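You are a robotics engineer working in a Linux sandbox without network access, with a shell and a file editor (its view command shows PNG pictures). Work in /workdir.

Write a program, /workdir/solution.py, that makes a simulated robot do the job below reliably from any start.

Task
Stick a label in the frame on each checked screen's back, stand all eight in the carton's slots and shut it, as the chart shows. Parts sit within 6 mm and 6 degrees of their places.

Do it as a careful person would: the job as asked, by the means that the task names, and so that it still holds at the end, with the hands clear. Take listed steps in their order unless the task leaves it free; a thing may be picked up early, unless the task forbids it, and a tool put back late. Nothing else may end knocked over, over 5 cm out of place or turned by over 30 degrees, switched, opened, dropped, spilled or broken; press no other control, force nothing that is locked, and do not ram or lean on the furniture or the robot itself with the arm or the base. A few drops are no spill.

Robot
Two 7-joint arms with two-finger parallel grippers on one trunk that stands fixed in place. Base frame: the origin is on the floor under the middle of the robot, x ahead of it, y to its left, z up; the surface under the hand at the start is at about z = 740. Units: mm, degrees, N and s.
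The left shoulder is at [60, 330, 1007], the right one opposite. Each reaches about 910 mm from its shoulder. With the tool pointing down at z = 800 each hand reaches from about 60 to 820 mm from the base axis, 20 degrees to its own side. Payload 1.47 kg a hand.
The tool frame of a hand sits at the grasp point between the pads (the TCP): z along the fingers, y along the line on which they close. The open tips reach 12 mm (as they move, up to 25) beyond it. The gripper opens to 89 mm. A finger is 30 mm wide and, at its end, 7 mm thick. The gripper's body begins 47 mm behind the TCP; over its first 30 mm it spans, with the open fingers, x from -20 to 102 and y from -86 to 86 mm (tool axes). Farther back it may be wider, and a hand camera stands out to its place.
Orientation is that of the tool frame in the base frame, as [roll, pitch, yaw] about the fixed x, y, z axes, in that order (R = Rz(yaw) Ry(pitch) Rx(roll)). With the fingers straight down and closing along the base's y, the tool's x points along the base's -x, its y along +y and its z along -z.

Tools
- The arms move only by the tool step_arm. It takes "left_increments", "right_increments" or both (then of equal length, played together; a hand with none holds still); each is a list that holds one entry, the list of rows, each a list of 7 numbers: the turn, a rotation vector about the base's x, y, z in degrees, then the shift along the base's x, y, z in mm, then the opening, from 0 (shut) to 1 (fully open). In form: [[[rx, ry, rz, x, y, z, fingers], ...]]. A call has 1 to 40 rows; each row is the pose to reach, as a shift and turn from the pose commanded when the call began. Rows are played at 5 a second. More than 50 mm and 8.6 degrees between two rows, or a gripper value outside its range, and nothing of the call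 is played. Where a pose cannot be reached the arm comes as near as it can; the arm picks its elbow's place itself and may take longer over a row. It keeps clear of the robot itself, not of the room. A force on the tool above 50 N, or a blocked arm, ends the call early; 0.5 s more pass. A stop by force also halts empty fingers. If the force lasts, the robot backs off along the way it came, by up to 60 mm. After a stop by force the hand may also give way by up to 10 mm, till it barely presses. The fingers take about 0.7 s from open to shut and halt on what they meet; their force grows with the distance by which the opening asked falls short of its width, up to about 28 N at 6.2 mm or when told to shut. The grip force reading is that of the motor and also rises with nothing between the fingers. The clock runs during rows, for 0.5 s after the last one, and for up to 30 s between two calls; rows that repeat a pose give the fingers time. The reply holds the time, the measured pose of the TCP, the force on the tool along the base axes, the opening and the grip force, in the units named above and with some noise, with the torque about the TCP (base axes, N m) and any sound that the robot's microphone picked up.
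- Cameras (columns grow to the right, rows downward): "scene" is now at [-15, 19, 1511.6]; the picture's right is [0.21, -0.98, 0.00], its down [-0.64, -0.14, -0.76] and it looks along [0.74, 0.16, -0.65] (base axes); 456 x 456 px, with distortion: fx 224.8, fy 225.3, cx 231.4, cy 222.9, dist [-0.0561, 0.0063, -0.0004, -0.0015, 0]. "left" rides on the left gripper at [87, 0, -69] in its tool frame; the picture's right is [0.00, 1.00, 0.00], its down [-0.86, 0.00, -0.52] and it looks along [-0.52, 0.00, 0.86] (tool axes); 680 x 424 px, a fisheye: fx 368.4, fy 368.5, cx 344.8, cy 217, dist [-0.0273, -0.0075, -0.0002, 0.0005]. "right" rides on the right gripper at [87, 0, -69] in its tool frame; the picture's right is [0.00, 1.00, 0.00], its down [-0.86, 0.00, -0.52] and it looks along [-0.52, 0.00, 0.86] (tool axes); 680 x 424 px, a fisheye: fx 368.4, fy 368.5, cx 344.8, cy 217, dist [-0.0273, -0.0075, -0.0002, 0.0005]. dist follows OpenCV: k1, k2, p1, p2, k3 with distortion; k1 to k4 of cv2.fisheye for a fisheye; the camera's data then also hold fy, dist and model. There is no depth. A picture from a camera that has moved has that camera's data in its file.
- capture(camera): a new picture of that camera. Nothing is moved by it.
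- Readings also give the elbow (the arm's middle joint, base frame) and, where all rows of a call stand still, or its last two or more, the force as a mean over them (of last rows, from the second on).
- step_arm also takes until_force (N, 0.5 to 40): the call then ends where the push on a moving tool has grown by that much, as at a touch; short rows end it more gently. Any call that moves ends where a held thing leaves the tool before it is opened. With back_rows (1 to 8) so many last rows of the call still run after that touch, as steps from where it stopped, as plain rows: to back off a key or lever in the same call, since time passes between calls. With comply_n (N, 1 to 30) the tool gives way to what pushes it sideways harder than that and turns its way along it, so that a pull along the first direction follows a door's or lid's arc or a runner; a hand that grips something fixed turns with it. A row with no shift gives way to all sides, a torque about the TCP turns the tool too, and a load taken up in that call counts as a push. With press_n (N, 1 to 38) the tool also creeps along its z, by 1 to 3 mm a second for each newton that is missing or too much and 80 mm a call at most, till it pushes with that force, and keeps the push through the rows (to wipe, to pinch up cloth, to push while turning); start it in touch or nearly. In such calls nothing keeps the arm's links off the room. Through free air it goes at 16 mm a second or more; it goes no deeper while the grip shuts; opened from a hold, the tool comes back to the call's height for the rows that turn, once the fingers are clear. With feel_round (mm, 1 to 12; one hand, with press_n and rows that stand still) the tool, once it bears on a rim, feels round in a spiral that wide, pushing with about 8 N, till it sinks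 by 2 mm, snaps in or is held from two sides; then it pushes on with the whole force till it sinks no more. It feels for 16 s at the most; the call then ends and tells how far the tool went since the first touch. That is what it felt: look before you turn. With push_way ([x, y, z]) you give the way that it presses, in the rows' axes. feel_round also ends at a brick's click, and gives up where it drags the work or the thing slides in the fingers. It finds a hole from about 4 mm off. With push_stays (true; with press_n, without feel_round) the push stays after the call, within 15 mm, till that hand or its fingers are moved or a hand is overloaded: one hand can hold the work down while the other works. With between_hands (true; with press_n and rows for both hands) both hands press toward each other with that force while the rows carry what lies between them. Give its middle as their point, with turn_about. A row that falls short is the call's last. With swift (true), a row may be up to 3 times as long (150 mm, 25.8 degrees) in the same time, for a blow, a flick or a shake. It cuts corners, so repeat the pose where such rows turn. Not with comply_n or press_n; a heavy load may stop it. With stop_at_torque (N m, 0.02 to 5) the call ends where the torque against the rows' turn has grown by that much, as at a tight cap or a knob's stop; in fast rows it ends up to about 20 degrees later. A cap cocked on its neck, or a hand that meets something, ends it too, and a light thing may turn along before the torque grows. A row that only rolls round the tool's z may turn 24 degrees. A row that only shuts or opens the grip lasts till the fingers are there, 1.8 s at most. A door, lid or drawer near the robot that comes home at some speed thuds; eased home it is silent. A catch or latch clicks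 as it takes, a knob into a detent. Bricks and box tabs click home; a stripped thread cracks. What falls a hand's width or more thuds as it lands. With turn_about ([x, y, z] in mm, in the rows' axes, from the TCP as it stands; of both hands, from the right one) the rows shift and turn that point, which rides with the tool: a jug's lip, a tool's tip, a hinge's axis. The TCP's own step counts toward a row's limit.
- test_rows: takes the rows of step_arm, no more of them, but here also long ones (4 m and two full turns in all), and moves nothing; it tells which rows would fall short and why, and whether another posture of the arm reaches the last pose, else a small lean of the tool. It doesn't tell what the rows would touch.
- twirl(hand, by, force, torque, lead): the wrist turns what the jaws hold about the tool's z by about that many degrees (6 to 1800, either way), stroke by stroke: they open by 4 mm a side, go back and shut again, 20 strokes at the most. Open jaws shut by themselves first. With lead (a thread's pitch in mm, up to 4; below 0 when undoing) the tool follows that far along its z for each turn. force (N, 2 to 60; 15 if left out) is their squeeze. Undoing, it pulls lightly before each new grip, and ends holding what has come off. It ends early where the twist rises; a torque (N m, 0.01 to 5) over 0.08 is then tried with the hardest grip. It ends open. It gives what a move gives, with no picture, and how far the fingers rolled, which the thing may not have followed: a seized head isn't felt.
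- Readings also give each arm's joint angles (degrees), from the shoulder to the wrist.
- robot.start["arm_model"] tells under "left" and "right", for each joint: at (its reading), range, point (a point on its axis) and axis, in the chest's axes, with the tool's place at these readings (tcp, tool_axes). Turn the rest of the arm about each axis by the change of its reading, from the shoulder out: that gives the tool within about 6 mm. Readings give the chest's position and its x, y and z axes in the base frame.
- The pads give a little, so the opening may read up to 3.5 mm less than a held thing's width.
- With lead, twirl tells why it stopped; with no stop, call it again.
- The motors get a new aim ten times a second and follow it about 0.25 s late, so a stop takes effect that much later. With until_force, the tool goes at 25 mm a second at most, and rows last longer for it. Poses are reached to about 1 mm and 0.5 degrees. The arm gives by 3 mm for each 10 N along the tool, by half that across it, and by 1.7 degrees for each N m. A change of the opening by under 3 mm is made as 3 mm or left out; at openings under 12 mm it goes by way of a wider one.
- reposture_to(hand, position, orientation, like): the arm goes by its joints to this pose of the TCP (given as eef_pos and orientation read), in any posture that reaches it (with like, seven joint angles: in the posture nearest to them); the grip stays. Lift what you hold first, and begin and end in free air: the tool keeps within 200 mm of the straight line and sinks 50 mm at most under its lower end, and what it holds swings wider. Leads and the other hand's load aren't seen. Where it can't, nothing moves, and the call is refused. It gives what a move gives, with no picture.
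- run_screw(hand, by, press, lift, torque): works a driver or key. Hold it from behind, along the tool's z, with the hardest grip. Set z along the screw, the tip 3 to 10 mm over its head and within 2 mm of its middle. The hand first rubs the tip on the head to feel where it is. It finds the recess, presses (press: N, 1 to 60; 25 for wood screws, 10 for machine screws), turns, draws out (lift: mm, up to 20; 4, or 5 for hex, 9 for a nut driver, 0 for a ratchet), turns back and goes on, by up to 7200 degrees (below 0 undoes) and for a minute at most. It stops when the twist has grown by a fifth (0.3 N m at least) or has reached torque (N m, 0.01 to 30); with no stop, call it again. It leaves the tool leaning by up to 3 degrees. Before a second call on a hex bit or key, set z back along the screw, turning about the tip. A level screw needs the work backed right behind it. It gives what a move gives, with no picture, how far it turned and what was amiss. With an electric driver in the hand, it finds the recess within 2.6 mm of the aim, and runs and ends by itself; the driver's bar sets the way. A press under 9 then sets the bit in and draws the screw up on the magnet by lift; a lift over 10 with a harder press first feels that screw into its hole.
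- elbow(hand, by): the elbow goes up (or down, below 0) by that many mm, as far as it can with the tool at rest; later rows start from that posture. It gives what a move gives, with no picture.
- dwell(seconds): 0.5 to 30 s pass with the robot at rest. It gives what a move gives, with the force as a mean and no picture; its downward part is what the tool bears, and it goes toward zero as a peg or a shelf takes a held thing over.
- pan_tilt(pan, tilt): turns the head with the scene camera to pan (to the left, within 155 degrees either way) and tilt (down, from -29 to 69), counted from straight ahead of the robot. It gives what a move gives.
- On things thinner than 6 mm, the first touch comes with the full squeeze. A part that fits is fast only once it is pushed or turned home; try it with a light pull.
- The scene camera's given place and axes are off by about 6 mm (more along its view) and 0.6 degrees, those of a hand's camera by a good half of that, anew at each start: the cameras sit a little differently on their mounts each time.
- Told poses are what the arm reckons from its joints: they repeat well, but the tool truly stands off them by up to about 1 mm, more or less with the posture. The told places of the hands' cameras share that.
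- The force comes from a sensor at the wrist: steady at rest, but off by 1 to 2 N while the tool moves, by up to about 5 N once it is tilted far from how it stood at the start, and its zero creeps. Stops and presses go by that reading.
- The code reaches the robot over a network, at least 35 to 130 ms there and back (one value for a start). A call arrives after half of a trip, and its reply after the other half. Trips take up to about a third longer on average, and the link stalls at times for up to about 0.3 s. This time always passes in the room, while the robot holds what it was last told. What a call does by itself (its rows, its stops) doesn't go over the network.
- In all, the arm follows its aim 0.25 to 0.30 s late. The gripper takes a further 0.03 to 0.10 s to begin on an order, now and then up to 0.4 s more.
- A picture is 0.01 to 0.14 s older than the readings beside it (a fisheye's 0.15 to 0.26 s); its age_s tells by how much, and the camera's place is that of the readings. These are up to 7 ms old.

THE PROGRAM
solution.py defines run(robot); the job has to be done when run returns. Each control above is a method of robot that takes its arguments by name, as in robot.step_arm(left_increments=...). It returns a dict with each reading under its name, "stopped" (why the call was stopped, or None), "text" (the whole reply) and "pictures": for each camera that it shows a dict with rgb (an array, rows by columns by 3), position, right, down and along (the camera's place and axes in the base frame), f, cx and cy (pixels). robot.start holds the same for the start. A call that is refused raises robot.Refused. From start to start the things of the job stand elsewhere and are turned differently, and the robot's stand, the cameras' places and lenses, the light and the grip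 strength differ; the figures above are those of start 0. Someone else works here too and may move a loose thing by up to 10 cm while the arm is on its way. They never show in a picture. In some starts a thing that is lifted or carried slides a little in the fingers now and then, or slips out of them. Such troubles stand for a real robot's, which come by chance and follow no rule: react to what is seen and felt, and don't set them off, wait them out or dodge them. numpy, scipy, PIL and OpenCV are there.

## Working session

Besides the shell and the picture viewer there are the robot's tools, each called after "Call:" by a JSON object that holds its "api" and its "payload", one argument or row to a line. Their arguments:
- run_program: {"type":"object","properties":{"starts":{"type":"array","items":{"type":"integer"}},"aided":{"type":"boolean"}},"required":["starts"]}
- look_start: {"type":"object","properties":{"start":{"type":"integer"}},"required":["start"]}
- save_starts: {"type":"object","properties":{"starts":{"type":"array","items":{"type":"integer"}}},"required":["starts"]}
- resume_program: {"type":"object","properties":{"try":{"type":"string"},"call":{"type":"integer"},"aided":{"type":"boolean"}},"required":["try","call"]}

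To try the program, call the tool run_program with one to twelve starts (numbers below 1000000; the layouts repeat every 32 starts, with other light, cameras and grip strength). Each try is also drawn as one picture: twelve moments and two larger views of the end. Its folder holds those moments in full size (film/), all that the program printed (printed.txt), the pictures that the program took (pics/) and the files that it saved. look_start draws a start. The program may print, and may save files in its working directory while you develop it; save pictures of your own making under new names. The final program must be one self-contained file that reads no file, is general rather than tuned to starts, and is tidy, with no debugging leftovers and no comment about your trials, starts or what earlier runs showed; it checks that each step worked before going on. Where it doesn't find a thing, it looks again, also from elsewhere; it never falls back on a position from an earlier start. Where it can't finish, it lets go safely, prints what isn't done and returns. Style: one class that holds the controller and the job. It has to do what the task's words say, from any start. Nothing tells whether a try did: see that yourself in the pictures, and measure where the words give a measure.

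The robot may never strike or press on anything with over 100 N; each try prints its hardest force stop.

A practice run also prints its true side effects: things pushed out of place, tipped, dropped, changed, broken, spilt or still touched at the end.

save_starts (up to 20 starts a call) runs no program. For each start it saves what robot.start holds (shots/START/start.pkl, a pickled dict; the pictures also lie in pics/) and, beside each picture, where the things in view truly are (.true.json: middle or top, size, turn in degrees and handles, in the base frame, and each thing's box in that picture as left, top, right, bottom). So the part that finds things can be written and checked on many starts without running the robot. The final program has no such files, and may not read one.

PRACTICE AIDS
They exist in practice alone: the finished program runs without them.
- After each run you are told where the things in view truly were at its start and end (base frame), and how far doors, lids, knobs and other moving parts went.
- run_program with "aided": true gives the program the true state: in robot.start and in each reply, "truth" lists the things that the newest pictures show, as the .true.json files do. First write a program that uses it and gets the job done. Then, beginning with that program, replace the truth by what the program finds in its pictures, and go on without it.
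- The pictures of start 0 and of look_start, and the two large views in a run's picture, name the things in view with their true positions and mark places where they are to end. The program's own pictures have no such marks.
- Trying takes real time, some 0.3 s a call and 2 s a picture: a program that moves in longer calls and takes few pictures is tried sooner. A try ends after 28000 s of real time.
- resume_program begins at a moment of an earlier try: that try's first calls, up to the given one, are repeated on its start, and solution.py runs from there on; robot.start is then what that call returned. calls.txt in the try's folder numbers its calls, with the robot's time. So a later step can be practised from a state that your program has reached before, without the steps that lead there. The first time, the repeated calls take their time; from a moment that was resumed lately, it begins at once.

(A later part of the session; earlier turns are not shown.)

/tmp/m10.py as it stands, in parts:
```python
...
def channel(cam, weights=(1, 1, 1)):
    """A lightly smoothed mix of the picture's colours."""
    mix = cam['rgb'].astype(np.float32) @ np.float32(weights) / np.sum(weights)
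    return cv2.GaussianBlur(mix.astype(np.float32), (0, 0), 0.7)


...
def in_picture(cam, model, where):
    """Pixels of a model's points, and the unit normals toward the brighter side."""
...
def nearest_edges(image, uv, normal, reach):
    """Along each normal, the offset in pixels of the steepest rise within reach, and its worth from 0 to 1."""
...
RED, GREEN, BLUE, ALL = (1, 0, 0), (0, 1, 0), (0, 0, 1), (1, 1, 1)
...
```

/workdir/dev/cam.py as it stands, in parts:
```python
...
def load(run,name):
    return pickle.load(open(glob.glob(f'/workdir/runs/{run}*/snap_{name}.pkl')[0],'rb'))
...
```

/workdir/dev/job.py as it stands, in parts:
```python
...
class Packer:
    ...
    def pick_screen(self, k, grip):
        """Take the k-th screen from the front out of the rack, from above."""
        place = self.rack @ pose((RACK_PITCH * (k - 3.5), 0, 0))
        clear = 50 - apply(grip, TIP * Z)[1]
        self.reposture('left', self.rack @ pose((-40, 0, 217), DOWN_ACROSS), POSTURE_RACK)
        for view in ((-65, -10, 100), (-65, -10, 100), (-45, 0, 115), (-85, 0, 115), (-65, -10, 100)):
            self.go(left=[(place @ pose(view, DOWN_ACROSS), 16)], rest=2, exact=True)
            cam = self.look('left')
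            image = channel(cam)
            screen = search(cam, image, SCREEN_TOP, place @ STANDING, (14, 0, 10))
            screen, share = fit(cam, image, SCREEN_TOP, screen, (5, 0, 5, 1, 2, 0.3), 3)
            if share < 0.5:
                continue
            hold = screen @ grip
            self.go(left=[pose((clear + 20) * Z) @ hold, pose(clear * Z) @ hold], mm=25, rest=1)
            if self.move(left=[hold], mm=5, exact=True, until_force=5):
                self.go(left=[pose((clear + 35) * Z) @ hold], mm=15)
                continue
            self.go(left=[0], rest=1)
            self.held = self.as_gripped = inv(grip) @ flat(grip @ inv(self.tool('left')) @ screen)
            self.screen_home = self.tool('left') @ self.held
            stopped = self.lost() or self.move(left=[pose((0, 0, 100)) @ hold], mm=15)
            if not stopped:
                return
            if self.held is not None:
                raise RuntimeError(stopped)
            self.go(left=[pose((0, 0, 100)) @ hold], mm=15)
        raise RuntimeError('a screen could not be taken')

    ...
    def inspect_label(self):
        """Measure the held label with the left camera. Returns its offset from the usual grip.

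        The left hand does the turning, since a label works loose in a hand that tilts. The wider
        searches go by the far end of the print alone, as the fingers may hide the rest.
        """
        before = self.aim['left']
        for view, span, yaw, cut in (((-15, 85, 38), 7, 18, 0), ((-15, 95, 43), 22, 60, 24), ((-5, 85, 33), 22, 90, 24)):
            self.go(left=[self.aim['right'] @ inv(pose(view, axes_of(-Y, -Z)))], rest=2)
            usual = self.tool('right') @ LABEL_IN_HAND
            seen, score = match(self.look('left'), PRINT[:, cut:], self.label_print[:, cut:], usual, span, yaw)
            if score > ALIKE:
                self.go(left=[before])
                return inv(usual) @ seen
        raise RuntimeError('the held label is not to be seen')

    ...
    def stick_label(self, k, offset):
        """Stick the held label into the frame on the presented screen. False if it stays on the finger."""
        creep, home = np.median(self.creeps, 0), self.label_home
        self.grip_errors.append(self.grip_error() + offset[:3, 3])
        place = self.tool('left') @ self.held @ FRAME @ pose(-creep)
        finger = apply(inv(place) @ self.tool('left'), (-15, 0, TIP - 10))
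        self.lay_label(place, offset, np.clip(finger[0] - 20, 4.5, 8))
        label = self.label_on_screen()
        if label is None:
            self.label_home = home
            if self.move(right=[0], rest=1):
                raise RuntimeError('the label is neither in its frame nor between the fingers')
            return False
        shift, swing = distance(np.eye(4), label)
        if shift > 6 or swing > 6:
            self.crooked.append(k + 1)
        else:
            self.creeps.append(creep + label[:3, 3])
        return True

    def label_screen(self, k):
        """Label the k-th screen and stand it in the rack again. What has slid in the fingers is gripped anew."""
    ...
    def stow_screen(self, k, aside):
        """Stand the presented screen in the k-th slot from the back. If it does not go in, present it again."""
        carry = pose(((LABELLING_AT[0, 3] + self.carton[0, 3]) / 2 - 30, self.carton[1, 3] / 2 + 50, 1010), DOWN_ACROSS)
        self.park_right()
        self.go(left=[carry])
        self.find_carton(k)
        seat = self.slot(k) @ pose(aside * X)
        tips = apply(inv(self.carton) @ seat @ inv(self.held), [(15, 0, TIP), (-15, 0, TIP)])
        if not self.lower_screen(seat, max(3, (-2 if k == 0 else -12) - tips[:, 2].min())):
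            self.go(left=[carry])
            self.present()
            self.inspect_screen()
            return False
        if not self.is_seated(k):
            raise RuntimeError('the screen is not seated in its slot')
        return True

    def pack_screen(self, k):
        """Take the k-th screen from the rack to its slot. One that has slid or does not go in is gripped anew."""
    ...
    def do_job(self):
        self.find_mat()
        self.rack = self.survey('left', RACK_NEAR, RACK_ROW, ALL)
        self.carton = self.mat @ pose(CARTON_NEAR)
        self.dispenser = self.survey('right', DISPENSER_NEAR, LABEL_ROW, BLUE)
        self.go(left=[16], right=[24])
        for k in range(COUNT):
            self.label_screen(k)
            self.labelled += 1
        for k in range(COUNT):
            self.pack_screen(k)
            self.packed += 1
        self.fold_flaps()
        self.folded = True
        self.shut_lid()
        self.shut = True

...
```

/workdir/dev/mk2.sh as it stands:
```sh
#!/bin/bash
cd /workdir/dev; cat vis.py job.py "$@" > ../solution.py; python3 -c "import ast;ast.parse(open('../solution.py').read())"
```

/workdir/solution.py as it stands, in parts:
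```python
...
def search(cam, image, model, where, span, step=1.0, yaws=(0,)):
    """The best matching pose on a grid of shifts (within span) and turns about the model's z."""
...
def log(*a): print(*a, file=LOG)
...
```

Call:
{"api": "run_program", "payload": {
  "starts": [97,108,109,110],
  "aided": true
}}

```text
start 97: the program ran to its end; ended at 1302 s after 787 calls; force stops 0; side effects: none; picture: runs/113_start97/film.png
truly, at the start (base frame, mm): checked screen middle [355.0, 430.0, 783.0], turned 0.0 degrees; stock label middle [437.0, -28.0, 815.0], turned -90.0 degrees; checked screen middle [385.0, 430.0, 783.0], turned 0.0 degrees; stock label middle [437.0, -60.0, 815.0], turned -90.0 degrees; checked screen middle [415.0, 430.0, 783.0], turned 0.0 degrees; stock label middle [437.0, -92.0, 815.0], turned -90.0 degrees; checked screen middle [445.0, 430.0, 783.0], turned 0.0 degrees; stock label middle [437.0, -124.0, 815.0], turned -90.0 degrees; checked screen middle [475.0, 430.0, 783.0], turned 0.0 degrees; stock label middle [437.0, -156.0, 815.0], turned -90.0 degrees; checked screen middle [505.0, 430.0, 783.0], turned 0.0 degrees; stock label middle [437.0, -188.0, 815.0], turned -90.0 degrees; checked screen middle [535.0, 430.0, 783.0], turned 0.0 degrees; stock label middle [437.0, -220.0, 815.0], turned -90.0 degrees; checked screen middle [565.0, 430.0, 783.0], turned 0.0 degrees; stock label middle [437.0, -252.0, 815.0], turned -90.0 degrees
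truly, at the end (base frame, mm): checked screen middle [560.0, 149.0, 781.0], turned 0.0 degrees; stock label middle [454.0, 150.0, 791.0], turned -92.0 degrees; checked screen middle [545.0, 150.0, 781.0], turned 0.0 degrees; stock label middle [468.0, 151.0, 790.0], turned 89.0 degrees; checked screen middle [530.0, 150.0, 781.0], turned 0.0 degrees; checked screen middle [515.0, 150.0, 781.0], turned 0.0 degrees; stock label middle [498.0, 151.0, 790.0], turned 90.0 degrees; checked screen middle [500.0, 151.0, 781.0], turned 0.0 degrees; stock label middle [513.0, 150.0, 790.0], turned 90.0 degrees; checked screen middle [485.0, 151.0, 781.0], turned 0.0 degrees; checked screen middle [470.0, 151.0, 781.0], turned 1.0 degrees; checked screen middle [455.0, 149.0, 781.0], turned 0.0 degrees; slotted screen carton left dust flap middle [505.0, 216.0, 824.0], turned to 1.0 degrees (shut 0.0, open 150.0); slotted screen carton lid middle [507.0, 150.0, 826.0], turned to -0.0 degrees (shut 0.0, open 175.0); slotted screen carton tuck flap middle [440.0, 150.0, 815.0], turned to 4.5 degrees (shut 4.0, open 90.0); slotted screen carton right dust flap middle [505.0, 84.0, 824.0], turned to 1.0 degrees (shut 0.0, open 150.0)
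truly, parts that move: slotted screen carton left dust flap turns from 0 (shut) to 150 (open) degrees: 1 at the start, 1 to 1 on the way, 1 at the end; slotted screen carton lid turns from 0 (shut) to 175 (open) degrees: -0 at the start, -0 to -0 on the way, -0 at the end; slotted screen carton tuck flap turns from 4 (shut) to 90 (open) degrees: 4.5 at the start, 4.5 to 4.5 on the way, 4.5 at the end; slotted screen carton right dust flap turns from 0 (shut) to 150 (open) degrees: 1 at the start, 1 to 1 on the way, 1 at the end
!! t=987 k=8/2 pick_screen row 5 (left hand): the held thing left the tool; the [] w 0.0 32.3 at [[415.1, 391.4, 891.0]]
!! t=996 k=8/2 pick_screen row 5 (left hand): the held thing left the tool; the [] w 0.0 32.3 at [[416.1, 388.7, 894.4]]
labels [-0.6 -1.2 -2] [0.2 -0.5 -1.5] [0.5 0 0.5] [0 0.2 -2.5] [0 0 0] [0.5 0 1] [-0.8 0.2 0] [-0.5 0.8 2.5] rounds 11211111
low {'MAT': 1.0, 'other': 0.84, 'RACK_ROW': 0.86, 'LABEL_ROW': 0.98, 'LABEL': 0.93, 'SCREEN_TOP': 0.72, 'match': 0.94, 'SCREEN': 0.8} t=1302
All eight screens are labelled and packed, and the carton is shut.

start 108: the program ran to its end; ended at 1238 s after 761 calls; force stops 0; side effects: none; picture: runs/113_start108/film.png
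truly, at the start (base frame, mm): checked screen middle [355.0, 380.0, 783.0], turned 0.0 degrees; stock label middle [437.0, -78.0, 815.0], turned -90.0 degrees; checked screen middle [385.0, 380.0, 783.0], turned 0.0 degrees; stock label middle [437.0, -110.0, 815.0], turned -90.0 degrees; checked screen middle [415.0, 380.0, 783.0], turned 0.0 degrees; stock label middle [437.0, -142.0, 815.0], turned -90.0 degrees; checked screen middle [445.0, 380.0, 783.0], turned 0.0 degrees; stock label middle [437.0, -174.0, 815.0], turned -90.0 degrees; checked screen middle [475.0, 380.0, 783.0], turned 0.0 degrees; stock label middle [437.0, -206.0, 815.0], turned -90.0 degrees; checked screen middle [505.0, 380.0, 783.0], turned 0.0 degrees; stock label middle [437.0, -238.0, 815.0], turned -90.0 degrees; checked screen middle [535.0, 380.0, 783.0], turned 0.0 degrees; stock label middle [437.0, -270.0, 815.0], turned -90.0 degrees; checked screen middle [565.0, 380.0, 783.0], turned 0.0 degrees; stock label middle [437.0, -302.0, 815.0], turned -90.0 degrees
truly, at the end (base frame, mm): checked screen middle [560.0, 99.0, 781.0], turned -1.0 degrees; stock label middle [454.0, 101.0, 790.0], turned -93.0 degrees; checked screen middle [545.0, 100.0, 781.0], turned -1.0 degrees; stock label middle [468.0, 101.0, 789.0], turned -69.0 degrees; checked screen middle [530.0, 100.0, 781.0], turned -1.0 degrees; stock label middle [484.0, 99.0, 790.0], turned 90.0 degrees; checked screen middle [516.0, 100.0, 781.0], turned -1.0 degrees; stock label middle [498.0, 101.0, 791.0], turned -91.0 degrees; checked screen middle [500.0, 101.0, 781.0], turned -1.0 degrees; stock label middle [514.0, 99.0, 791.0], turned 90.0 degrees; checked screen middle [485.0, 99.0, 781.0],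 turned -1.0 degrees; checked screen middle [470.0, 100.0, 781.0], turned -1.0 degrees; checked screen middle [455.0, 101.0, 781.0], turned -1.0 degrees; slotted screen carton left dust flap middle [505.0, 166.0, 824.0], turned to 1.0 degrees (shut 0.0, open 150.0); slotted screen carton tuck flap middle [440.0, 100.0, 815.0], turned to 4.5 degrees (shut 4.0, open 90.0); slotted screen carton lid middle [507.0, 100.0, 826.0], turned to -0.0 degrees (shut 0.0, open 175.0)
truly, parts that move: slotted screen carton left dust flap turns from 0 (shut) to 150 (open) degrees: 1 at the start, 1 to 1 on the way, 1 at the end; slotted screen carton tuck flap turns from 4 (shut) to 90 (open) degrees: 4.5 at the start, 4.5 to 4.5 on the way, 4.5 at the end; slotted screen carton lid turns from 0 (shut) to 175 (open) degrees: -0 at the start, -0 to -0 on the way, -0 at the end
labels [0.2 2 -0.5] [0.3 -1.8 -2.5] [1 0.2 0.5] [1.3 1.2 -1.5] [0.5 1 0.5] [0.3 0.5 -0.5] [-0.7 -0.8 -0.5] [0 0.5 1.5] rounds 11121111
low {'MAT': 0.98, 'other': 0.93, 'RACK_ROW': 0.88, 'LABEL_ROW': 0.92, 'LABEL': 0.93, 'SCREEN_TOP': 0.6, 'match': 0.93, 'SCREEN': 0.73} t=1238
All eight screens are labelled and packed, and the carton is shut.

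start 109: the program ran to its end; ended at 1293 s after 775 calls; force stops 0; side effects: none; picture: runs/113_start109/film.png
truly, at the start (base frame, mm): checked screen middle [505.0, 280.0, 783.0], turned 0.0 degrees; stock label middle [587.0, -178.0, 815.0], turned -90.0 degrees; checked screen middle [535.0, 280.0, 783.0], turned 0.0 degrees; stock label middle [587.0, -210.0, 815.0], turned -90.0 degrees; checked screen middle [565.0, 280.0, 783.0], turned 0.0 degrees; stock label middle [587.0, -242.0, 815.0], turned -90.0 degrees; checked screen middle [595.0, 280.0, 783.0], turned 0.0 degrees; stock label middle [587.0, -274.0, 815.0], turned -90.0 degrees; checked screen middle [625.0, 280.0, 783.0], turned 0.0 degrees; stock label middle [587.0, -306.0, 815.0], turned -90.0 degrees; checked screen middle [655.0, 280.0, 783.0], turned 0.0 degrees; stock label middle [587.0, -338.0, 815.0], turned -90.0 degrees; checked screen middle [685.0, 280.0, 783.0], turned 0.0 degrees; stock label middle [587.0, -370.0, 815.0], turned -90.0 degrees; checked screen middle [715.0, 280.0, 783.0], turned 0.0 degrees; stock label middle [587.0, -402.0, 815.0], turned -90.0 degrees
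truly, at the end (base frame, mm): checked screen middle [710.0, 0.0, 781.0], turned 2.0 degrees; stock label middle [604.0, 1.0, 789.0], turned 90.0 degrees; checked screen middle [696.0, -1.0, 781.0], turned 2.0 degrees; stock label middle [618.0, 1.0, 787.0], turned -132.0 degrees; checked screen middle [681.0, 0.0, 781.0], turned 2.0 degrees; stock label middle [633.0, -1.0, 789.0], turned 89.0 degrees; checked screen middle [666.0, 0.0, 781.0], turned 1.0 degrees; stock label middle [649.0, 0.0, 790.0], turned -86.0 degrees; checked screen middle [651.0, 0.0, 781.0], turned 2.0 degrees; checked screen middle [635.0, 0.0, 781.0], turned 2.0 degrees; checked screen middle [620.0, 1.0, 781.0], turned 2.0 degrees; checked screen middle [606.0, 1.0, 781.0], turned 2.0 degrees; slotted screen carton left dust flap middle [655.0, 67.0, 824.0], turned to 1.0 degrees (shut 0.0, open 150.0); slotted screen carton lid middle [657.0, 0.0, 826.0], turned to -0.0 degrees (shut 0.0, open 175.0); slotted screen carton tuck flap middle [590.0, 0.0, 815.0], turned to 4.5 degrees (shut 4.0, open 90.0); slotted screen carton right dust flap middle [655.0, -66.0, 824.0], turned to 1.0 degrees (shut 0.0, open 150.0)
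truly, parts that move: slotted screen carton right dust flap turns from 0 (shut) to 150 (open) degrees: 142 at the start, 1 to 142.1 on the way, 1 at the end; slotted screen carton left dust flap turns from 0 (shut) to 150 (open) degrees: 142 at the start, 1 to 142.1 on the way, 1 at the end; slotted screen carton tuck flap turns from 4 (shut) to 90 (open) degrees: 18 at the start, 4.5 to 18 on the way, 4.5 at the end; slotted screen carton lid turns from 0 (shut) to 175 (open) degrees: 112 at the start, -0 to 112 on the way, -0 at the end
!! t=43 k=0/0 has_slid/inspect_screen slide [-6.5 1.4 -0.5]
!! t=275 k=2/0 pick_label row 5 (right hand): the held thing left the tool; th [] w 8.1 0.5 at [[567.1, -337.4, 907.1]]
!! t=1005 k=8/2 has_slid/inspect_screen slide [1.9 -3.3 3.3]
labels [-0.8 -0.3 -0.5] [-0.5 -0.5 1.5] [-0.2 0.5 -1.5] [0.9 -1.3 -1] [-0.3 0.5 0.5] [0.8 -1 0] [0.2 -2 -1] [-0.5 -0.2 0] rounds 11111111
low {'MAT': 0.84, 'other': 0.91, 'RACK_ROW': 0.71, 'LABEL_ROW': 0.95, 'LABEL': 0.98, 'SCREEN_TOP': 0.58, 'match': 0.94, 'SCREEN': 0.71} t=1292
All eight screens are labelled and packed, and the carton is shut.

start 110: the program ran to its end; ended at 1243 s after 743 calls; force stops 0; side effects: none; picture: runs/113_start110/film.png
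truly, at the start (base frame, mm): checked screen middle [405.0, 430.0, 783.0], turned 0.0 degrees; stock label middle [487.0, -28.0, 815.0], turned -90.0 degrees; checked screen middle [435.0, 430.0, 783.0], turned 0.0 degrees; stock label middle [487.0, -60.0, 815.0], turned -90.0 degrees; checked screen middle [465.0, 430.0, 783.0], turned 0.0 degrees; stock label middle [487.0, -92.0, 815.0], turned -90.0 degrees; checked screen middle [495.0, 430.0, 783.0], turned 0.0 degrees; stock label middle [487.0, -124.0, 815.0], turned -90.0 degrees; checked screen middle [525.0, 430.0, 783.0], turned 0.0 degrees; stock label middle [487.0, -156.0, 815.0], turned -90.0 degrees; checked screen middle [555.0, 430.0, 783.0], turned 0.0 degrees; stock label middle [487.0, -188.0, 815.0], turned -90.0 degrees; checked screen middle [585.0, 430.0, 783.0], turned 0.0 degrees; stock label middle [487.0, -220.0, 815.0], turned -90.0 degrees; checked screen middle [615.0, 430.0, 783.0], turned 0.0 degrees; stock label middle [487.0, -252.0, 815.0], turned -90.0 degrees
truly, at the end (base frame, mm): checked screen middle [610.0, 149.0, 781.0], turned 9.0 degrees; stock label middle [504.0, 150.0, 789.0], turned -90.0 degrees; checked screen middle [595.0, 150.0, 781.0], turned 9.0 degrees; stock label middle [518.0, 149.0, 788.0], turned 89.0 degrees; checked screen middle [580.0, 150.0, 781.0], turned 9.0 degrees; stock label middle [533.0, 150.0, 790.0], turned 101.0 degrees; checked screen middle [565.0, 149.0, 781.0], turned 9.0 degrees; stock label middle [548.0, 151.0, 789.0], turned -90.0 degrees; checked screen middle [550.0, 150.0, 781.0], turned 9.0 degrees; checked screen middle [535.0, 150.0, 781.0], turned 9.0 degrees; checked screen middle [520.0, 149.0, 781.0], turned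 9.0 degrees; checked screen middle [506.0, 150.0, 781.0], turned 9.0 degrees; slotted screen carton left dust flap middle [555.0, 216.0, 824.0], turned to 1.0 degrees (shut 0.0, open 150.0); slotted screen carton tuck flap middle [490.0, 150.0, 815.0], turned to 4.5 degrees (shut 4.0, open 90.0); slotted screen carton lid middle [557.0, 150.0, 826.0], turned to -0.0 degrees (shut 0.0, open 175.0); slotted screen carton right dust flap middle [555.0, 84.0, 824.0], turned to 1.0 degrees (shut 0.0, open 150.0)
truly, parts that move: slotted screen carton left dust flap turns from 0 (shut) to 150 (open) degrees: 1 at the start, 1 to 1 on the way, 1 at the end; slotted screen carton tuck flap turns from 4 (shut) to 90 (open) degrees: 4.5 at the start, 4.5 to 4.5 on the way, 4.5 at the end; slotted screen carton lid turns from 0 (shut) to 175 (open) degrees: -0 at the start, -0 to -0 on the way, -0 at the end; slotted screen carton right dust flap turns from 0 (shut) to 150 (open) degrees: 1 at the start, 1 to 1 on the way, 1 at the end
labels [-1.8 -0.4 -0.5] [0 0 -1] [-1 0.4 0.5] [-1 -1.5 -1.5] [-1.8 -0.2 0] [0 0.5 -2] [-1 -1.2 -0.5] [-0.2 -0.3 0] rounds 11111111
low {'MAT': 1.0, 'other': 0.85, 'RACK_ROW': 0.85, 'LABEL_ROW': 0.86, 'LABEL': 0.77, 'SCREEN_TOP': 0.52, 'match': 0.95, 'SCREEN': 0.65} t=1243
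All eight screens are labelled and packed, and the carton is shut.
```

```bash
cd /workdir/dev; ./mk2.sh; cp ../solution.py /workdir/dev/solution_v10.py; cd ../runs; python3 - <<'E'
import re,glob,numpy as np,collections
S=collections.defaultdict(list)
for f in sorted(glob.glob('*/log.txt')):
    if int(f[:3])<69: continue
    for l in open(f):
        m=re.search(r'fit (\d+) (\w+) .* share ([\d.]+)',l)
        if m:
            n=m[2]
            if n=='other': n='fingers' if int(m[1])<8 else 'carton'
            S[n].append((float(m[3]),f.split('/')[0],int(m[1])))
for n,v in S.items():
    v.sort(); print(n,len(v),np.percentile([a[0] for a in v],[1,5,25,50]).round(2),v[:4])
E
grep -n "SCREEN_TOP" 113_start110/log.txt | awk '{print $3,$NF}' | tr '\n' ' '; grep -n " LABEL .*share" 113_start110/log.txt | awk '{print $3,$NF}' | tr '\n' ' '
```

```text
MAT 93 [0.66 0.82 0.95 1.  ] [(0.61, '069_start13', 1), (0.66, '089_start67', 1), (0.7, '075_start5', 1), (0.77, '076_start45', 1)]
fingers 62 [0.88 0.92 0.98 1.  ] [(0.86, '113_start110', 2), (0.9, '076_start36', 2), (0.9, '109_start99', 5), (0.92, '101_start36', 2)]
RACK_ROW 31 [0.59 0.6  0.7  0.74] [(0.59, '075_start33', 4), (0.59, '101_start77', 4), (0.62, '089_start77', 4), (0.63, '076_start34', 4)]
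LABEL_ROW 31 [0.81 0.84 0.92 0.97] [(0.8, '109_start99', 7), (0.83, '075_start5', 7), (0.86, '089_start76', 7), (0.86, '113_start110', 7)]
LABEL 231 [0.8  0.88 0.98 0.98] [(0.77, '113_start110', 50), (0.8, '101_start77', 8), (0.8, '113_start110', 14), (0.8, '113_start110', 26)]
SCREEN_TOP 337 [0.5  0.56 0.64 0.67] [(0.37, '109_start36', 25), (0.42, '109_start103', 45), (0.42, '109_start36', 26), (0.5, '101_start77', 68)]
SCREEN 575 [0.66 0.73 0.8  0.84] [(0.31, '109_start97', 32), (0.65, '113_start110', 24), (0.66, '109_start99', 24), (0.66, '109_start99', 42)]
carton 448 [0.73 0.79 0.86 0.91] [(0.69, '076_start34', 71), (0.71, '101_start77', 90), (0.73, '076_start34', 15), (0.73, '076_start45', 70)]
9 0.83 15 0.74 21 0.53 27 0.52 33 0.56 39 0.73 45 0.74 51 0.97 56 0.82 60 0.80 64 0.82 68 0.81 72 0.80 76 0.80 80 0.54 84 1.00 8 0.86 14 0.80 20 0.86 26 0.80 32 0.88 38 0.91 44 0.82 50 0.77 
```

```bash
cd /workdir/runs/113_start110; python3 - <<'E'
import cv2,glob,numpy as np,pickle,sys
sys.path.insert(0,'/tmp')
from m10 import *
ims=[]
for f,col in [('f027_SCREEN_TOP.pkl',ALL),('f050_LABEL.pkl',BLUE),('f002_other.pkl',ALL)]:
    d=pickle.load(open(f,'rb')); cam=d['cam']
    im=cv2.resize(np.ascontiguousarray(cam['rgb'][...,::-1]),None,fx=2,fy=2,interpolation=cv2.INTER_CUBIC)
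    uv,n=in_picture(cam,d['model'],d['pose']); miss,worth=nearest_edges(channel(cam,col),uv,n,2)
    for p,m,w in zip(uv,miss,worth): cv2.circle(im,tuple(np.round(p*2+0.5).astype(int)),1,(0,255,0) if w>.5 and abs(m)<1 else (0,0,255),-1)
    c=int(np.clip(uv[:,0].mean()*2,300,1060)); w=450 if 'other' in f else 250
    ims.append(im[:,max(0,c-w):c+w])
cv2.imwrite('/tmp/a.png',np.hstack(ims))
E
```

```text
(no output)
```

View /tmp/a.png

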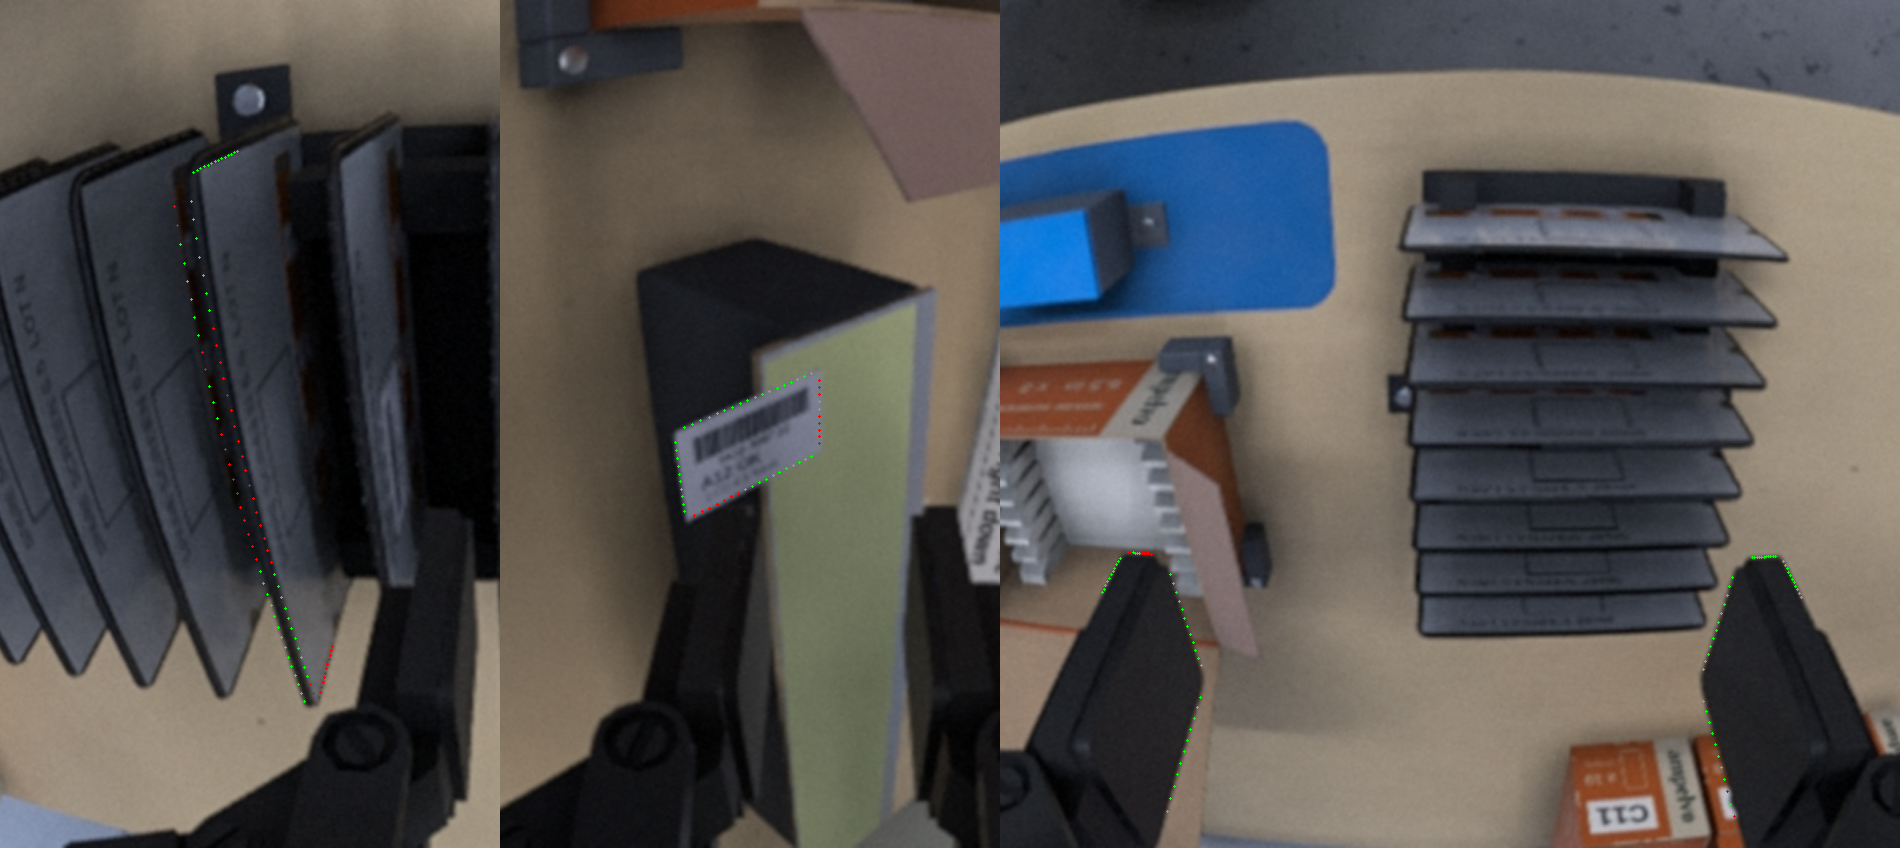

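```bash
cd /workdir/dev; python3 - <<'E'
s=open('job.py').read()
def rep(a,b):
    global s
    assert s.count(a)==1,(s.count(a),a)
    s=s.replace(a,b)
rep('''(5, 0, 5, 1, 2, 0.3), 3)
            if share < 0.5:''','''(5, 0, 5, 1, 2, 0.3), 3)
            if share < 0.4:''')
rep('''            self.label_screen(k)
            self.labelled += 1
''','''            self.label_screen(k)
''')
rep('''            self.pack_screen(k)
            self.packed += 1
''','''            self.pack_screen(k)
''')
rep('''            self.creeps.append(creep + label[:3, 3])
        return True
''','''            self.creeps.append(creep + label[:3, 3])
        self.labelled += 1
        return True
''')
rep('''            raise RuntimeError('the screen is not seated in its slot')
        return True
''','''            raise RuntimeError('the screen is not seated in its slot')
        self.packed += 1
        return True
''')
rep('''        for view, span, yaw, cut in (((-15, 85, 38), 7, 18, 0), ((-15, 95, 43), 22, 60, 24), ((-5, 85, 33), 22, 90, 24)):
''','''        tries = ((-15, 85, 38), 7, 18, 0), ((-15, 95, 43), 22, 60, 24), ((-5, 85, 33), 22, 90, 24)
        for view, span, yaw, cut in tries:
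''')
open('job.py','w').write(s)
E
./mk2.sh dbg.py; awk 'length>120' vis.py job.py
```

```text
(no output)
```

Call:
{"api": "run_program", "payload": {
  "starts": [128,130,133,134,136,137],
  "aided": true
}}

```text
start 128: the program ran to its end; ended at 1282 s after 768 calls; force stops 0; side effects: none; picture: runs/114_start128/film.png
truly, at the start (base frame, mm): checked screen middle [455.0, 430.0, 783.0], turned 0.0 degrees; stock label middle [537.0, -28.0, 815.0], turned -90.0 degrees; checked screen middle [485.0, 430.0, 783.0], turned 0.0 degrees; stock label middle [537.0, -60.0, 815.0], turned -90.0 degrees; checked screen middle [515.0, 430.0, 783.0], turned 0.0 degrees; stock label middle [537.0, -92.0, 815.0], turned -90.0 degrees; checked screen middle [545.0, 430.0, 783.0], turned 0.0 degrees; stock label middle [537.0, -124.0, 815.0], turned -90.0 degrees; checked screen middle [575.0, 430.0, 783.0], turned 0.0 degrees; stock label middle [537.0, -156.0, 815.0], turned -90.0 degrees; checked screen middle [605.0, 430.0, 783.0], turned 0.0 degrees; stock label middle [537.0, -188.0, 815.0], turned -90.0 degrees; checked screen middle [635.0, 430.0, 783.0], turned 0.0 degrees; stock label middle [537.0, -220.0, 815.0], turned -90.0 degrees; checked screen middle [665.0, 430.0, 783.0], turned 0.0 degrees; stock label middle [537.0, -252.0, 815.0], turned -90.0 degrees
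truly, at the end (base frame, mm): checked screen middle [660.0, 150.0, 781.0], turned 0.0 degrees; stock label middle [554.0, 149.0, 790.0], turned -90.0 degrees; checked screen middle [645.0, 150.0, 781.0], turned 0.0 degrees; stock label middle [568.0, 151.0, 789.0], turned -89.0 degrees; checked screen middle [630.0, 150.0, 781.0], turned 0.0 degrees; stock label middle [583.0, 149.0, 790.0], turned 90.0 degrees; checked screen middle [615.0, 150.0, 781.0], turned 0.0 degrees; stock label middle [599.0, 150.0, 789.0], turned 96.0 degrees; checked screen middle [600.0, 150.0, 781.0], turned 0.0 degrees; checked screen middle [585.0, 149.0, 781.0], turned 0.0 degrees; checked screen middle [570.0, 150.0, 781.0], turned 0.0 degrees; checked screen middle [556.0, 150.0, 781.0], turned 0.0 degrees; slotted screen carton left dust flap middle [605.0, 216.0, 824.0], turned to 1.0 degrees (shut 0.0, open 150.0); slotted screen carton lid middle [607.0, 150.0, 826.0], turned to -0.0 degrees (shut 0.0, open 175.0); slotted screen carton tuck flap middle [540.0, 150.0, 815.0], turned to 4.5 degrees (shut 4.0, open 90.0); slotted screen carton right dust flap middle [605.0, 84.0, 824.0], turned to 1.0 degrees (shut 0.0, open 150.0)
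truly, parts that move: slotted screen carton left dust flap turns from 0 (shut) to 150 (open) degrees: 1 at the start, 1 to 1 on the way, 1 at the end; slotted screen carton lid turns from 0 (shut) to 175 (open) degrees: -0 at the start, -0 to -0 on the way, -0 at the end; slotted screen carton tuck flap turns from 4 (shut) to 90 (open) degrees: 4.5 at the start, 4.5 to 4.5 on the way, 4.5 at the end; slotted screen carton right dust flap turns from 0 (shut) to 150 (open) degrees: 1 at the start, 1 to 1 on the way, 1 at the end
labels [1.5 0 -1.5] [0 -0.8 -0.5] [0.5 -0.3 -1] [-0.5 0.3 -1.5] [-0.2 -0.5 -1] [-0.3 0.8 -0.5] [-1 -1 -0.5] [1.2 0.6 0.5] rounds 11111111
low {'MAT': 0.88, 'other': 0.76, 'RACK_ROW': 0.82, 'LABEL_ROW': 0.92, 'LABEL': 0.91, 'SCREEN_TOP': 0.8, 'match': 0.92, 'SCREEN': 0.66} t=1282
All eight screens are labelled and packed, and the carton is shut.

start 130: the program ran to its end; ended at 1278 s after 773 calls; force stops 0; side effects: none; picture: runs/114_start130/film.png
truly, at the start (base frame, mm): checked screen middle [405.0, 330.0, 783.0], turned 0.0 degrees; stock label middle [487.0, -128.0, 815.0], turned -90.0 degrees; checked screen middle [435.0, 330.0, 783.0], turned 0.0 degrees; stock label middle [487.0, -160.0, 815.0], turned -90.0 degrees; checked screen middle [465.0, 330.0, 783.0], turned 0.0 degrees; stock label middle [487.0, -192.0, 815.0], turned -90.0 degrees; checked screen middle [495.0, 330.0, 783.0], turned 0.0 degrees; stock label middle [487.0, -224.0, 815.0], turned -90.0 degrees; checked screen middle [525.0, 330.0, 783.0], turned 0.0 degrees; stock label middle [487.0, -256.0, 815.0], turned -90.0 degrees; checked screen middle [555.0, 330.0, 783.0], turned 0.0 degrees; stock label middle [487.0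, -288.0, 815.0], turned -90.0 degrees; checked screen middle [585.0, 330.0, 783.0], turned 0.0 degrees; stock label middle [487.0, -320.0, 815.0], turned -90.0 degrees; checked screen middle [615.0, 330.0, 783.0], turned 0.0 degrees; stock label middle [487.0, -352.0, 815.0], turned -90.0 degrees
truly, at the end (base frame, mm): checked screen middle [611.0, 50.0, 781.0], turned 0.0 degrees; stock label middle [504.0, 50.0, 791.0], turned -90.0 degrees; checked screen middle [595.0, 51.0, 781.0], turned -1.0 degrees; stock label middle [520.0, 52.0, 790.0], turned -163.0 degrees; checked screen middle [580.0, 51.0, 781.0], turned -2.0 degrees; checked screen middle [565.0, 50.0, 781.0], turned -2.0 degrees; stock label middle [548.0, 49.0, 789.0], turned 89.0 degrees; checked screen middle [550.0, 50.0, 781.0], turned 0.0 degrees; stock label middle [563.0, 49.0, 789.0], turned -90.0 degrees; checked screen middle [535.0, 50.0, 781.0], turned -1.0 degrees; checked screen middle [521.0, 51.0, 781.0], turned -180.0 degrees; checked screen middle [506.0, 51.0, 781.0], turned 0.0 degrees; slotted screen carton left dust flap middle [555.0, 116.0, 824.0], turned to 1.0 degrees (shut 0.0, open 150.0); slotted screen carton lid middle [557.0, 50.0, 826.0], turned to -0.0 degrees (shut 0.0, open 175.0); slotted screen carton tuck flap middle [490.0, 50.0, 815.0], turned to 4.5 degrees (shut 4.0, open 90.0); slotted screen carton right dust flap middle [555.0, -16.0, 824.0], turned to 1.0 degrees (shut 0.0, open 150.0)
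truly, parts that move: slotted screen carton left dust flap turns from 0 (shut) to 150 (open) degrees: 1 at the start, 1 to 1 on the way, 1 at the end; slotted screen carton lid turns from 0 (shut) to 175 (open) degrees: -0 at the start, -0 to -0 on the way, -0 at the end; slotted screen carton tuck flap turns from 4 (shut) to 90 (open) degrees: 4.5 at the start, 4.5 to 4.5 on the way, 4.5 at the end; slotted screen carton right dust flap turns from 0 (shut) to 150 (open) degrees: 1 at the start, 1 to 1 on the way, 1 at the end
labels [-0.2 0.5 -0.5] [0 1 0] [-1.3 0.2 0.5] [-0.2 -0.8 0.5] [0.2 -0.2 0] [-0.5 -0.3 0] [-1.8 0.4 0.5] [0.3 0.8 2] rounds 13112111
low {'MAT': 0.96, 'other': 0.89, 'RACK_ROW': 0.9, 'LABEL_ROW': 0.92, 'LABEL': 0.89, 'SCREEN_TOP': 0.5, 'match': 0.94, 'SCREEN': 0.68} t=1278
All eight screens are labelled and packed, and the carton is shut.

start 133: the program ran to its end; ended at 1323 s after 760 calls; force stops 0; side effects: none; picture: runs/114_start133/film.png
truly, at the start (base frame, mm): checked screen middle [505.0, 430.0, 783.0], turned 0.0 degrees; stock label middle [587.0, -28.0, 815.0], turned -90.0 degrees; checked screen middle [535.0, 430.0, 783.0], turned 0.0 degrees; stock label middle [587.0, -60.0, 815.0], turned -90.0 degrees; checked screen middle [565.0, 430.0, 783.0], turned 0.0 degrees; stock label middle [587.0, -92.0, 815.0], turned -90.0 degrees; checked screen middle [595.0, 430.0, 783.0], turned 0.0 degrees; stock label middle [587.0, -124.0, 815.0], turned -90.0 degrees; checked screen middle [625.0, 430.0, 783.0], turned 0.0 degrees; stock label middle [587.0, -156.0, 815.0], turned -90.0 degrees; checked screen middle [655.0, 430.0, 783.0], turned 0.0 degrees; stock label middle [587.0, -188.0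, 815.0], turned -90.0 degrees; checked screen middle [685.0, 430.0, 783.0], turned 0.0 degrees; stock label middle [587.0, -220.0, 815.0], turned -90.0 degrees; checked screen middle [715.0, 430.0, 783.0], turned 0.0 degrees; stock label middle [587.0, -252.0, 815.0], turned -90.0 degrees
truly, at the end (base frame, mm): checked screen middle [710.0, 149.0, 781.0], turned 0.0 degrees; stock label middle [604.0, 151.0, 789.0], turned 91.0 degrees; checked screen middle [695.0, 150.0, 781.0], turned 0.0 degrees; stock label middle [618.0, 150.0, 790.0], turned -91.0 degrees; checked screen middle [680.0, 150.0, 781.0], turned 0.0 degrees; checked screen middle [665.0, 150.0, 781.0], turned 0.0 degrees; stock label middle [648.0, 150.0, 789.0], turned 10.0 degrees; checked screen middle [650.0, 150.0, 781.0], turned 0.0 degrees; checked screen middle [635.0, 150.0, 781.0], turned 0.0 degrees; checked screen middle [620.0, 150.0, 781.0], turned 0.0 degrees; checked screen middle [606.0, 151.0, 781.0], turned 0.0 degrees; slotted screen carton left dust flap middle [655.0, 216.0, 824.0], turned to 1.0 degrees (shut 0.0, open 150.0); slotted screen carton lid middle [657.0, 150.0, 826.0], turned to -0.0 degrees (shut 0.0, open 175.0); slotted screen carton tuck flap middle [590.0, 150.0, 815.0], turned to 4.5 degrees (shut 4.0, open 90.0); slotted screen carton right dust flap middle [655.0, 84.0, 824.0], turned to 1.0 degrees (shut 0.0, open 150.0); slotted screen carton middle [656.0, 150.0, 781.0], turned -90.0 degrees
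truly, parts that move: slotted screen carton left dust flap turns from 0 (shut) to 150 (open) degrees: 1 at the start, 1 to 1 on the way, 1 at the end; slotted screen carton lid turns from 0 (shut) to 175 (open) degrees: -0 at the start, -0 to -0 on the way, -0 at the end; slotted screen carton tuck flap turns from 4 (shut) to 90 (open) degrees: 4.5 at the start, 4.5 to 4.5 on the way, 4.5 at the end; slotted screen carton right dust flap turns from 0 (shut) to 150 (open) degrees: 1 at the start, 1 to 1 on the way, 1 at the end
labels [-0.2 -1 0] [-0.5 0.7 -0.5] [-0.7 -0.2 1.5] [0.5 -0.5 0.5] [-0.2 -1 0] [-0.5 0 1] [-0.5 0.5 -0.5] [-1 -0.2 -0.5] rounds 11111311
low {'MAT': 0.71, 'other': 0.91, 'RACK_ROW': 0.85, 'LABEL_ROW': 1.0, 'LABEL': 0.96, 'SCREEN_TOP': 0.62, 'match': 0.96, 'SCREEN': 0.76} t=1323
All eight screens are labelled and packed, and the carton is shut.

start 134: the program ran to its end; ended at 1300 s after 789 calls; force stops 0; side effects: none; picture: runs/114_start134/film.png
truly, at the start (base frame, mm): checked screen middle [405.0, 330.0, 783.0], turned 0.0 degrees; stock label middle [487.0, -128.0, 815.0], turned -90.0 degrees; checked screen middle [435.0, 330.0, 783.0], turned 0.0 degrees; stock label middle [487.0, -160.0, 815.0], turned -90.0 degrees; checked screen middle [465.0, 330.0, 783.0], turned 0.0 degrees; stock label middle [487.0, -192.0, 815.0], turned -90.0 degrees; checked screen middle [495.0, 330.0, 783.0], turned 0.0 degrees; stock label middle [487.0, -224.0, 815.0], turned -90.0 degrees; checked screen middle [525.0, 330.0, 783.0], turned 0.0 degrees; stock label middle [487.0, -256.0, 815.0], turned -90.0 degrees; checked screen middle [555.0, 330.0, 783.0], turned 0.0 degrees; stock label middle [487.0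, -288.0, 815.0], turned -90.0 degrees; checked screen middle [585.0, 330.0, 783.0], turned 0.0 degrees; stock label middle [487.0, -320.0, 815.0], turned -90.0 degrees; checked screen middle [615.0, 330.0, 783.0], turned 0.0 degrees; stock label middle [487.0, -352.0, 815.0], turned -90.0 degrees
truly, at the end (base frame, mm): checked screen middle [610.0, 49.0, 781.0], turned 2.0 degrees; stock label middle [503.0, 49.0, 791.0], turned -90.0 degrees; checked screen middle [595.0, 50.0, 781.0], turned 2.0 degrees; stock label middle [518.0, 49.0, 790.0], turned -99.0 degrees; checked screen middle [580.0, 49.0, 781.0], turned 2.0 degrees; stock label middle [533.0, 48.0, 790.0], turned -90.0 degrees; checked screen middle [565.0, 50.0, 781.0], turned 2.0 degrees; stock label middle [548.0, 49.0, 790.0], turned -90.0 degrees; checked screen middle [550.0, 50.0, 781.0], turned 2.0 degrees; stock label middle [563.0, 50.0, 791.0], turned -89.0 degrees; checked screen middle [535.0, 49.0, 781.0], turned 2.0 degrees; checked screen middle [520.0, 49.0, 781.0], turned 2.0 degrees; checked screen middle [505.0, 50.0, 781.0], turned 2.0 degrees; slotted screen carton left dust flap middle [555.0, 116.0, 824.0], turned to 1.0 degrees (shut 0.0, open 150.0); slotted screen carton tuck flap middle [490.0, 50.0, 815.0], turned to 4.5 degrees (shut 4.0, open 90.0); slotted screen carton lid middle [557.0, 50.0, 826.0], turned to -0.0 degrees (shut 0.0, open 175.0)
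truly, parts that move: slotted screen carton left dust flap turns from 0 (shut) to 150 (open) degrees: 1 at the start, 1 to 1 on the way, 1 at the end; slotted screen carton tuck flap turns from 4 (shut) to 90 (open) degrees: 4.5 at the start, 4.5 to 4.5 on the way, 4.5 at the end; slotted screen carton lid turns from 0 (shut) to 175 (open) degrees: -0 at the start, -0 to -0 on the way, -0 at the end
labels [0.3 1.5 -1.5] [-0.3 -1.5 -0.5] [-0.2 -0.7 -0.5] [-0.5 1 0] [1 0.3 0.5] [1.2 0.4 5.5] [0.5 0 1] [1 0.8 0.5] rounds 11111131
low {'MAT': 0.7, 'other': 0.7, 'RACK_ROW': 0.76, 'LABEL_ROW': 0.86, 'LABEL': 0.93, 'SCREEN_TOP': 0.49, 'match': 0.95, 'SCREEN': 0.76} t=1300
All eight screens are labelled and packed, and the carton is shut.

start 136: the program ran to its end; ended at 1279 s after 767 calls; force stops 0; side effects: none; picture: runs/114_start136/film.png
truly, at the start (base frame, mm): checked screen middle [405.0, 280.0, 783.0], turned 0.0 degrees; stock label middle [487.0, -178.0, 815.0], turned -90.0 degrees; checked screen middle [435.0, 280.0, 783.0], turned 0.0 degrees; stock label middle [487.0, -210.0, 815.0], turned -90.0 degrees; checked screen middle [465.0, 280.0, 783.0], turned 0.0 degrees; stock label middle [487.0, -242.0, 815.0], turned -90.0 degrees; checked screen middle [495.0, 280.0, 783.0], turned 0.0 degrees; stock label middle [487.0, -274.0, 815.0], turned -90.0 degrees; checked screen middle [525.0, 280.0, 783.0], turned 0.0 degrees; stock label middle [487.0, -306.0, 815.0], turned -90.0 degrees; checked screen middle [555.0, 280.0, 783.0], turned 0.0 degrees; stock label middle [487.0, -338.0, 815.0], turned -90.0 degrees; checked screen middle [585.0, 280.0, 783.0], turned 0.0 degrees; stock label middle [487.0, -370.0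, 815.0], turned -90.0 degrees; checked screen middle [615.0, 280.0, 783.0], turned 0.0 degrees; stock label middle [487.0, -402.0, 815.0], turned -90.0 degrees
truly, at the end (base frame, mm): checked screen middle [610.0, -1.0, 781.0], turned 7.0 degrees; stock label middle [504.0, 1.0, 790.0], turned -90.0 degrees; checked screen middle [595.0, -1.0, 781.0], turned 7.0 degrees; stock label middle [518.0, 1.0, 790.0], turned -90.0 degrees; checked screen middle [580.0, -1.0, 781.0], turned 8.0 degrees; checked screen middle [565.0, 0.0, 781.0], turned 8.0 degrees; stock label middle [548.0, 0.0, 790.0], turned -90.0 degrees; checked screen middle [550.0, 0.0, 781.0], turned 8.0 degrees; stock label middle [564.0, 0.0, 789.0], turned 90.0 degrees; checked screen middle [535.0, -1.0, 781.0], turned 3.0 degrees; checked screen middle [520.0, 1.0, 781.0], turned 8.0 degrees; checked screen middle [506.0, 0.0, 781.0], turned 8.0 degrees; slotted screen carton left dust flap middle [555.0, 66.0, 824.0], turned to 1.0 degrees (shut 0.0, open 150.0); slotted screen carton tuck flap middle [490.0, 0.0, 815.0], turned to 4.5 degrees (shut 4.0, open 90.0); slotted screen carton lid middle [557.0, 0.0, 826.0], turned to -0.0 degrees (shut 0.0, open 175.0); slotted screen carton right dust flap middle [555.0, -66.0, 824.0], turned to 1.0 degrees (shut 0.0, open 150.0)
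truly, parts that move: slotted screen carton left dust flap turns from 0 (shut) to 150 (open) degrees: 1 at the start, 1 to 1 on the way, 1 at the end; slotted screen carton tuck flap turns from 4 (shut) to 90 (open) degrees: 4.5 at the start, 4.5 to 4.5 on the way, 4.5 at the end; slotted screen carton lid turns from 0 (shut) to 175 (open) degrees: -0 at the start, -0 to -0 on the way, -0 at the end; slotted screen carton right dust flap turns from 0 (shut) to 150 (open) degrees: 1 at the start, 1 to 1 on the way, 1 at the end
!! t=574 k=5/0 pick_screen row 6 (left hand): the held thing left the tool; the [] w 0.0 0.4 at [[554.4, 242.1, 885.6]]
!! t=1063 k=8/4 has_slid/inspect_screen slide [3.4 -3.8 3.8]
labels [1 -0.1 -2] [-0.8 -1.2 -1] [-0.2 -1 -1] [0.2 -0.5 -0.5] [0 0.8 0] [-1.3 1.2 1] [-0.7 0.8 1.5] [-0.5 0 2] rounds 11111111
low {'MAT': 0.88, 'other': 0.86, 'RACK_ROW': 0.84, 'LABEL_ROW': 0.98, 'LABEL': 0.84, 'SCREEN_TOP': 0.48, 'match': 0.93, 'SCREEN': 0.75} t=1279
All eight screens are labelled and packed, and the carton is shut.

start 137: the program ran to its end; ended at 1294 s after 789 calls; force stops 0; side effects: none; picture: runs/114_start137/film.png
truly, at the start (base frame, mm): checked screen middle [455.0, 330.0, 783.0], turned 0.0 degrees; stock label middle [537.0, -128.0, 815.0], turned -90.0 degrees; checked screen middle [485.0, 330.0, 783.0], turned 0.0 degrees; stock label middle [537.0, -160.0, 815.0], turned -90.0 degrees; checked screen middle [515.0, 330.0, 783.0], turned 0.0 degrees; stock label middle [537.0, -192.0, 815.0], turned -90.0 degrees; checked screen middle [545.0, 330.0, 783.0], turned 0.0 degrees; stock label middle [537.0, -224.0, 815.0], turned -90.0 degrees; checked screen middle [575.0, 330.0, 783.0],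 turned 0.0 degrees; stock label middle [537.0, -256.0, 815.0], turned -90.0 degrees; checked screen middle [605.0, 330.0, 783.0], turned 0.0 degrees; stock label middle [537.0, -288.0, 815.0], turned -90.0 degrees; checked screen middle [635.0, 330.0, 783.0], turned 0.0 degrees; stock label middle [537.0, -320.0, 815.0], turned -90.0 degrees; checked screen middle [665.0, 330.0, 783.0], turned 0.0 degrees; stock label middle [537.0, -352.0, 815.0], turned -90.0 degrees
truly, at the end (base frame, mm): checked screen middle [660.0, 48.0, 781.0], turned 123.0 degrees; stock label middle [553.0, 48.0, 790.0], turned 90.0 degrees; checked screen middle [645.0, 48.0, 781.0], turned 124.0 degrees; stock label middle [568.0, 48.0, 788.0], turned 90.0 degrees; checked screen middle [630.0, 48.0, 781.0], turned 125.0 degrees; stock label middle [583.0, 49.0, 790.0], turned -90.0 degrees; checked screen middle [615.0, 49.0, 781.0], turned 124.0 degrees; stock label middle [598.0, 47.0, 790.0], turned -90.0 degrees; checked screen middle [600.0, 49.0, 781.0], turned 124.0 degrees; checked screen middle [585.0, 49.0, 781.0], turned 124.0 degrees; checked screen middle [569.0, 49.0, 781.0], turned 124.0 degrees; checked screen middle [555.0, 49.0, 781.0], turned 124.0 degrees; slotted screen carton left dust flap middle [605.0, 116.0, 824.0], turned to 1.0 degrees (shut 0.0, open 150.0); slotted screen carton lid middle [607.0, 50.0, 826.0], turned to -0.0 degrees (shut 0.0, open 175.0); slotted screen carton tuck flap middle [540.0, 50.0, 815.0], turned to 4.5 degrees (shut 4.0, open 90.0); slotted screen carton right dust flap middle [605.0, -16.0, 824.0], turned to 1.0 degrees (shut 0.0, open 150.0)
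truly, parts that move: slotted screen carton left dust flap turns from 0 (shut) to 150 (open) degrees: 1 at the start, 1 to 1 on the way, 1 at the end; slotted screen carton lid turns from 0 (shut) to 175 (open) degrees: -0 at the start, -0 to -0 on the way, -0 at the end; slotted screen carton tuck flap turns from 4 (shut) to 90 (open) degrees: 4.5 at the start, 4.5 to 4.5 on the way, 4.5 at the end; slotted screen carton right dust flap turns from 0 (shut) to 150 (open) degrees: 1 at the start, 1 to 1 on the way, 1 at the end
!! t=267 k=2/0 has_slid/inspect_screen slide [-0.4 -26.2 0]
labels [0 2.8 1] [-1 -0.2 -1] [-0.2 0 -0.5] [-0.5 0 1] [1.3 0.5 2.5] [0.3 0.8 0.5] [0.9 -1.1 -3] [0.2 0.3 0.5] rounds 11111101
low {'MAT': 0.68, 'other': 0.75, 'RACK_ROW': 0.75, 'LABEL_ROW': 0.89, 'LABEL': 0.98, 'SCREEN_TOP': 0.58, 'match': 0.94, 'SCREEN': 0.26} t=1294
All eight screens are labelled and packed, and the carton is shut.
```

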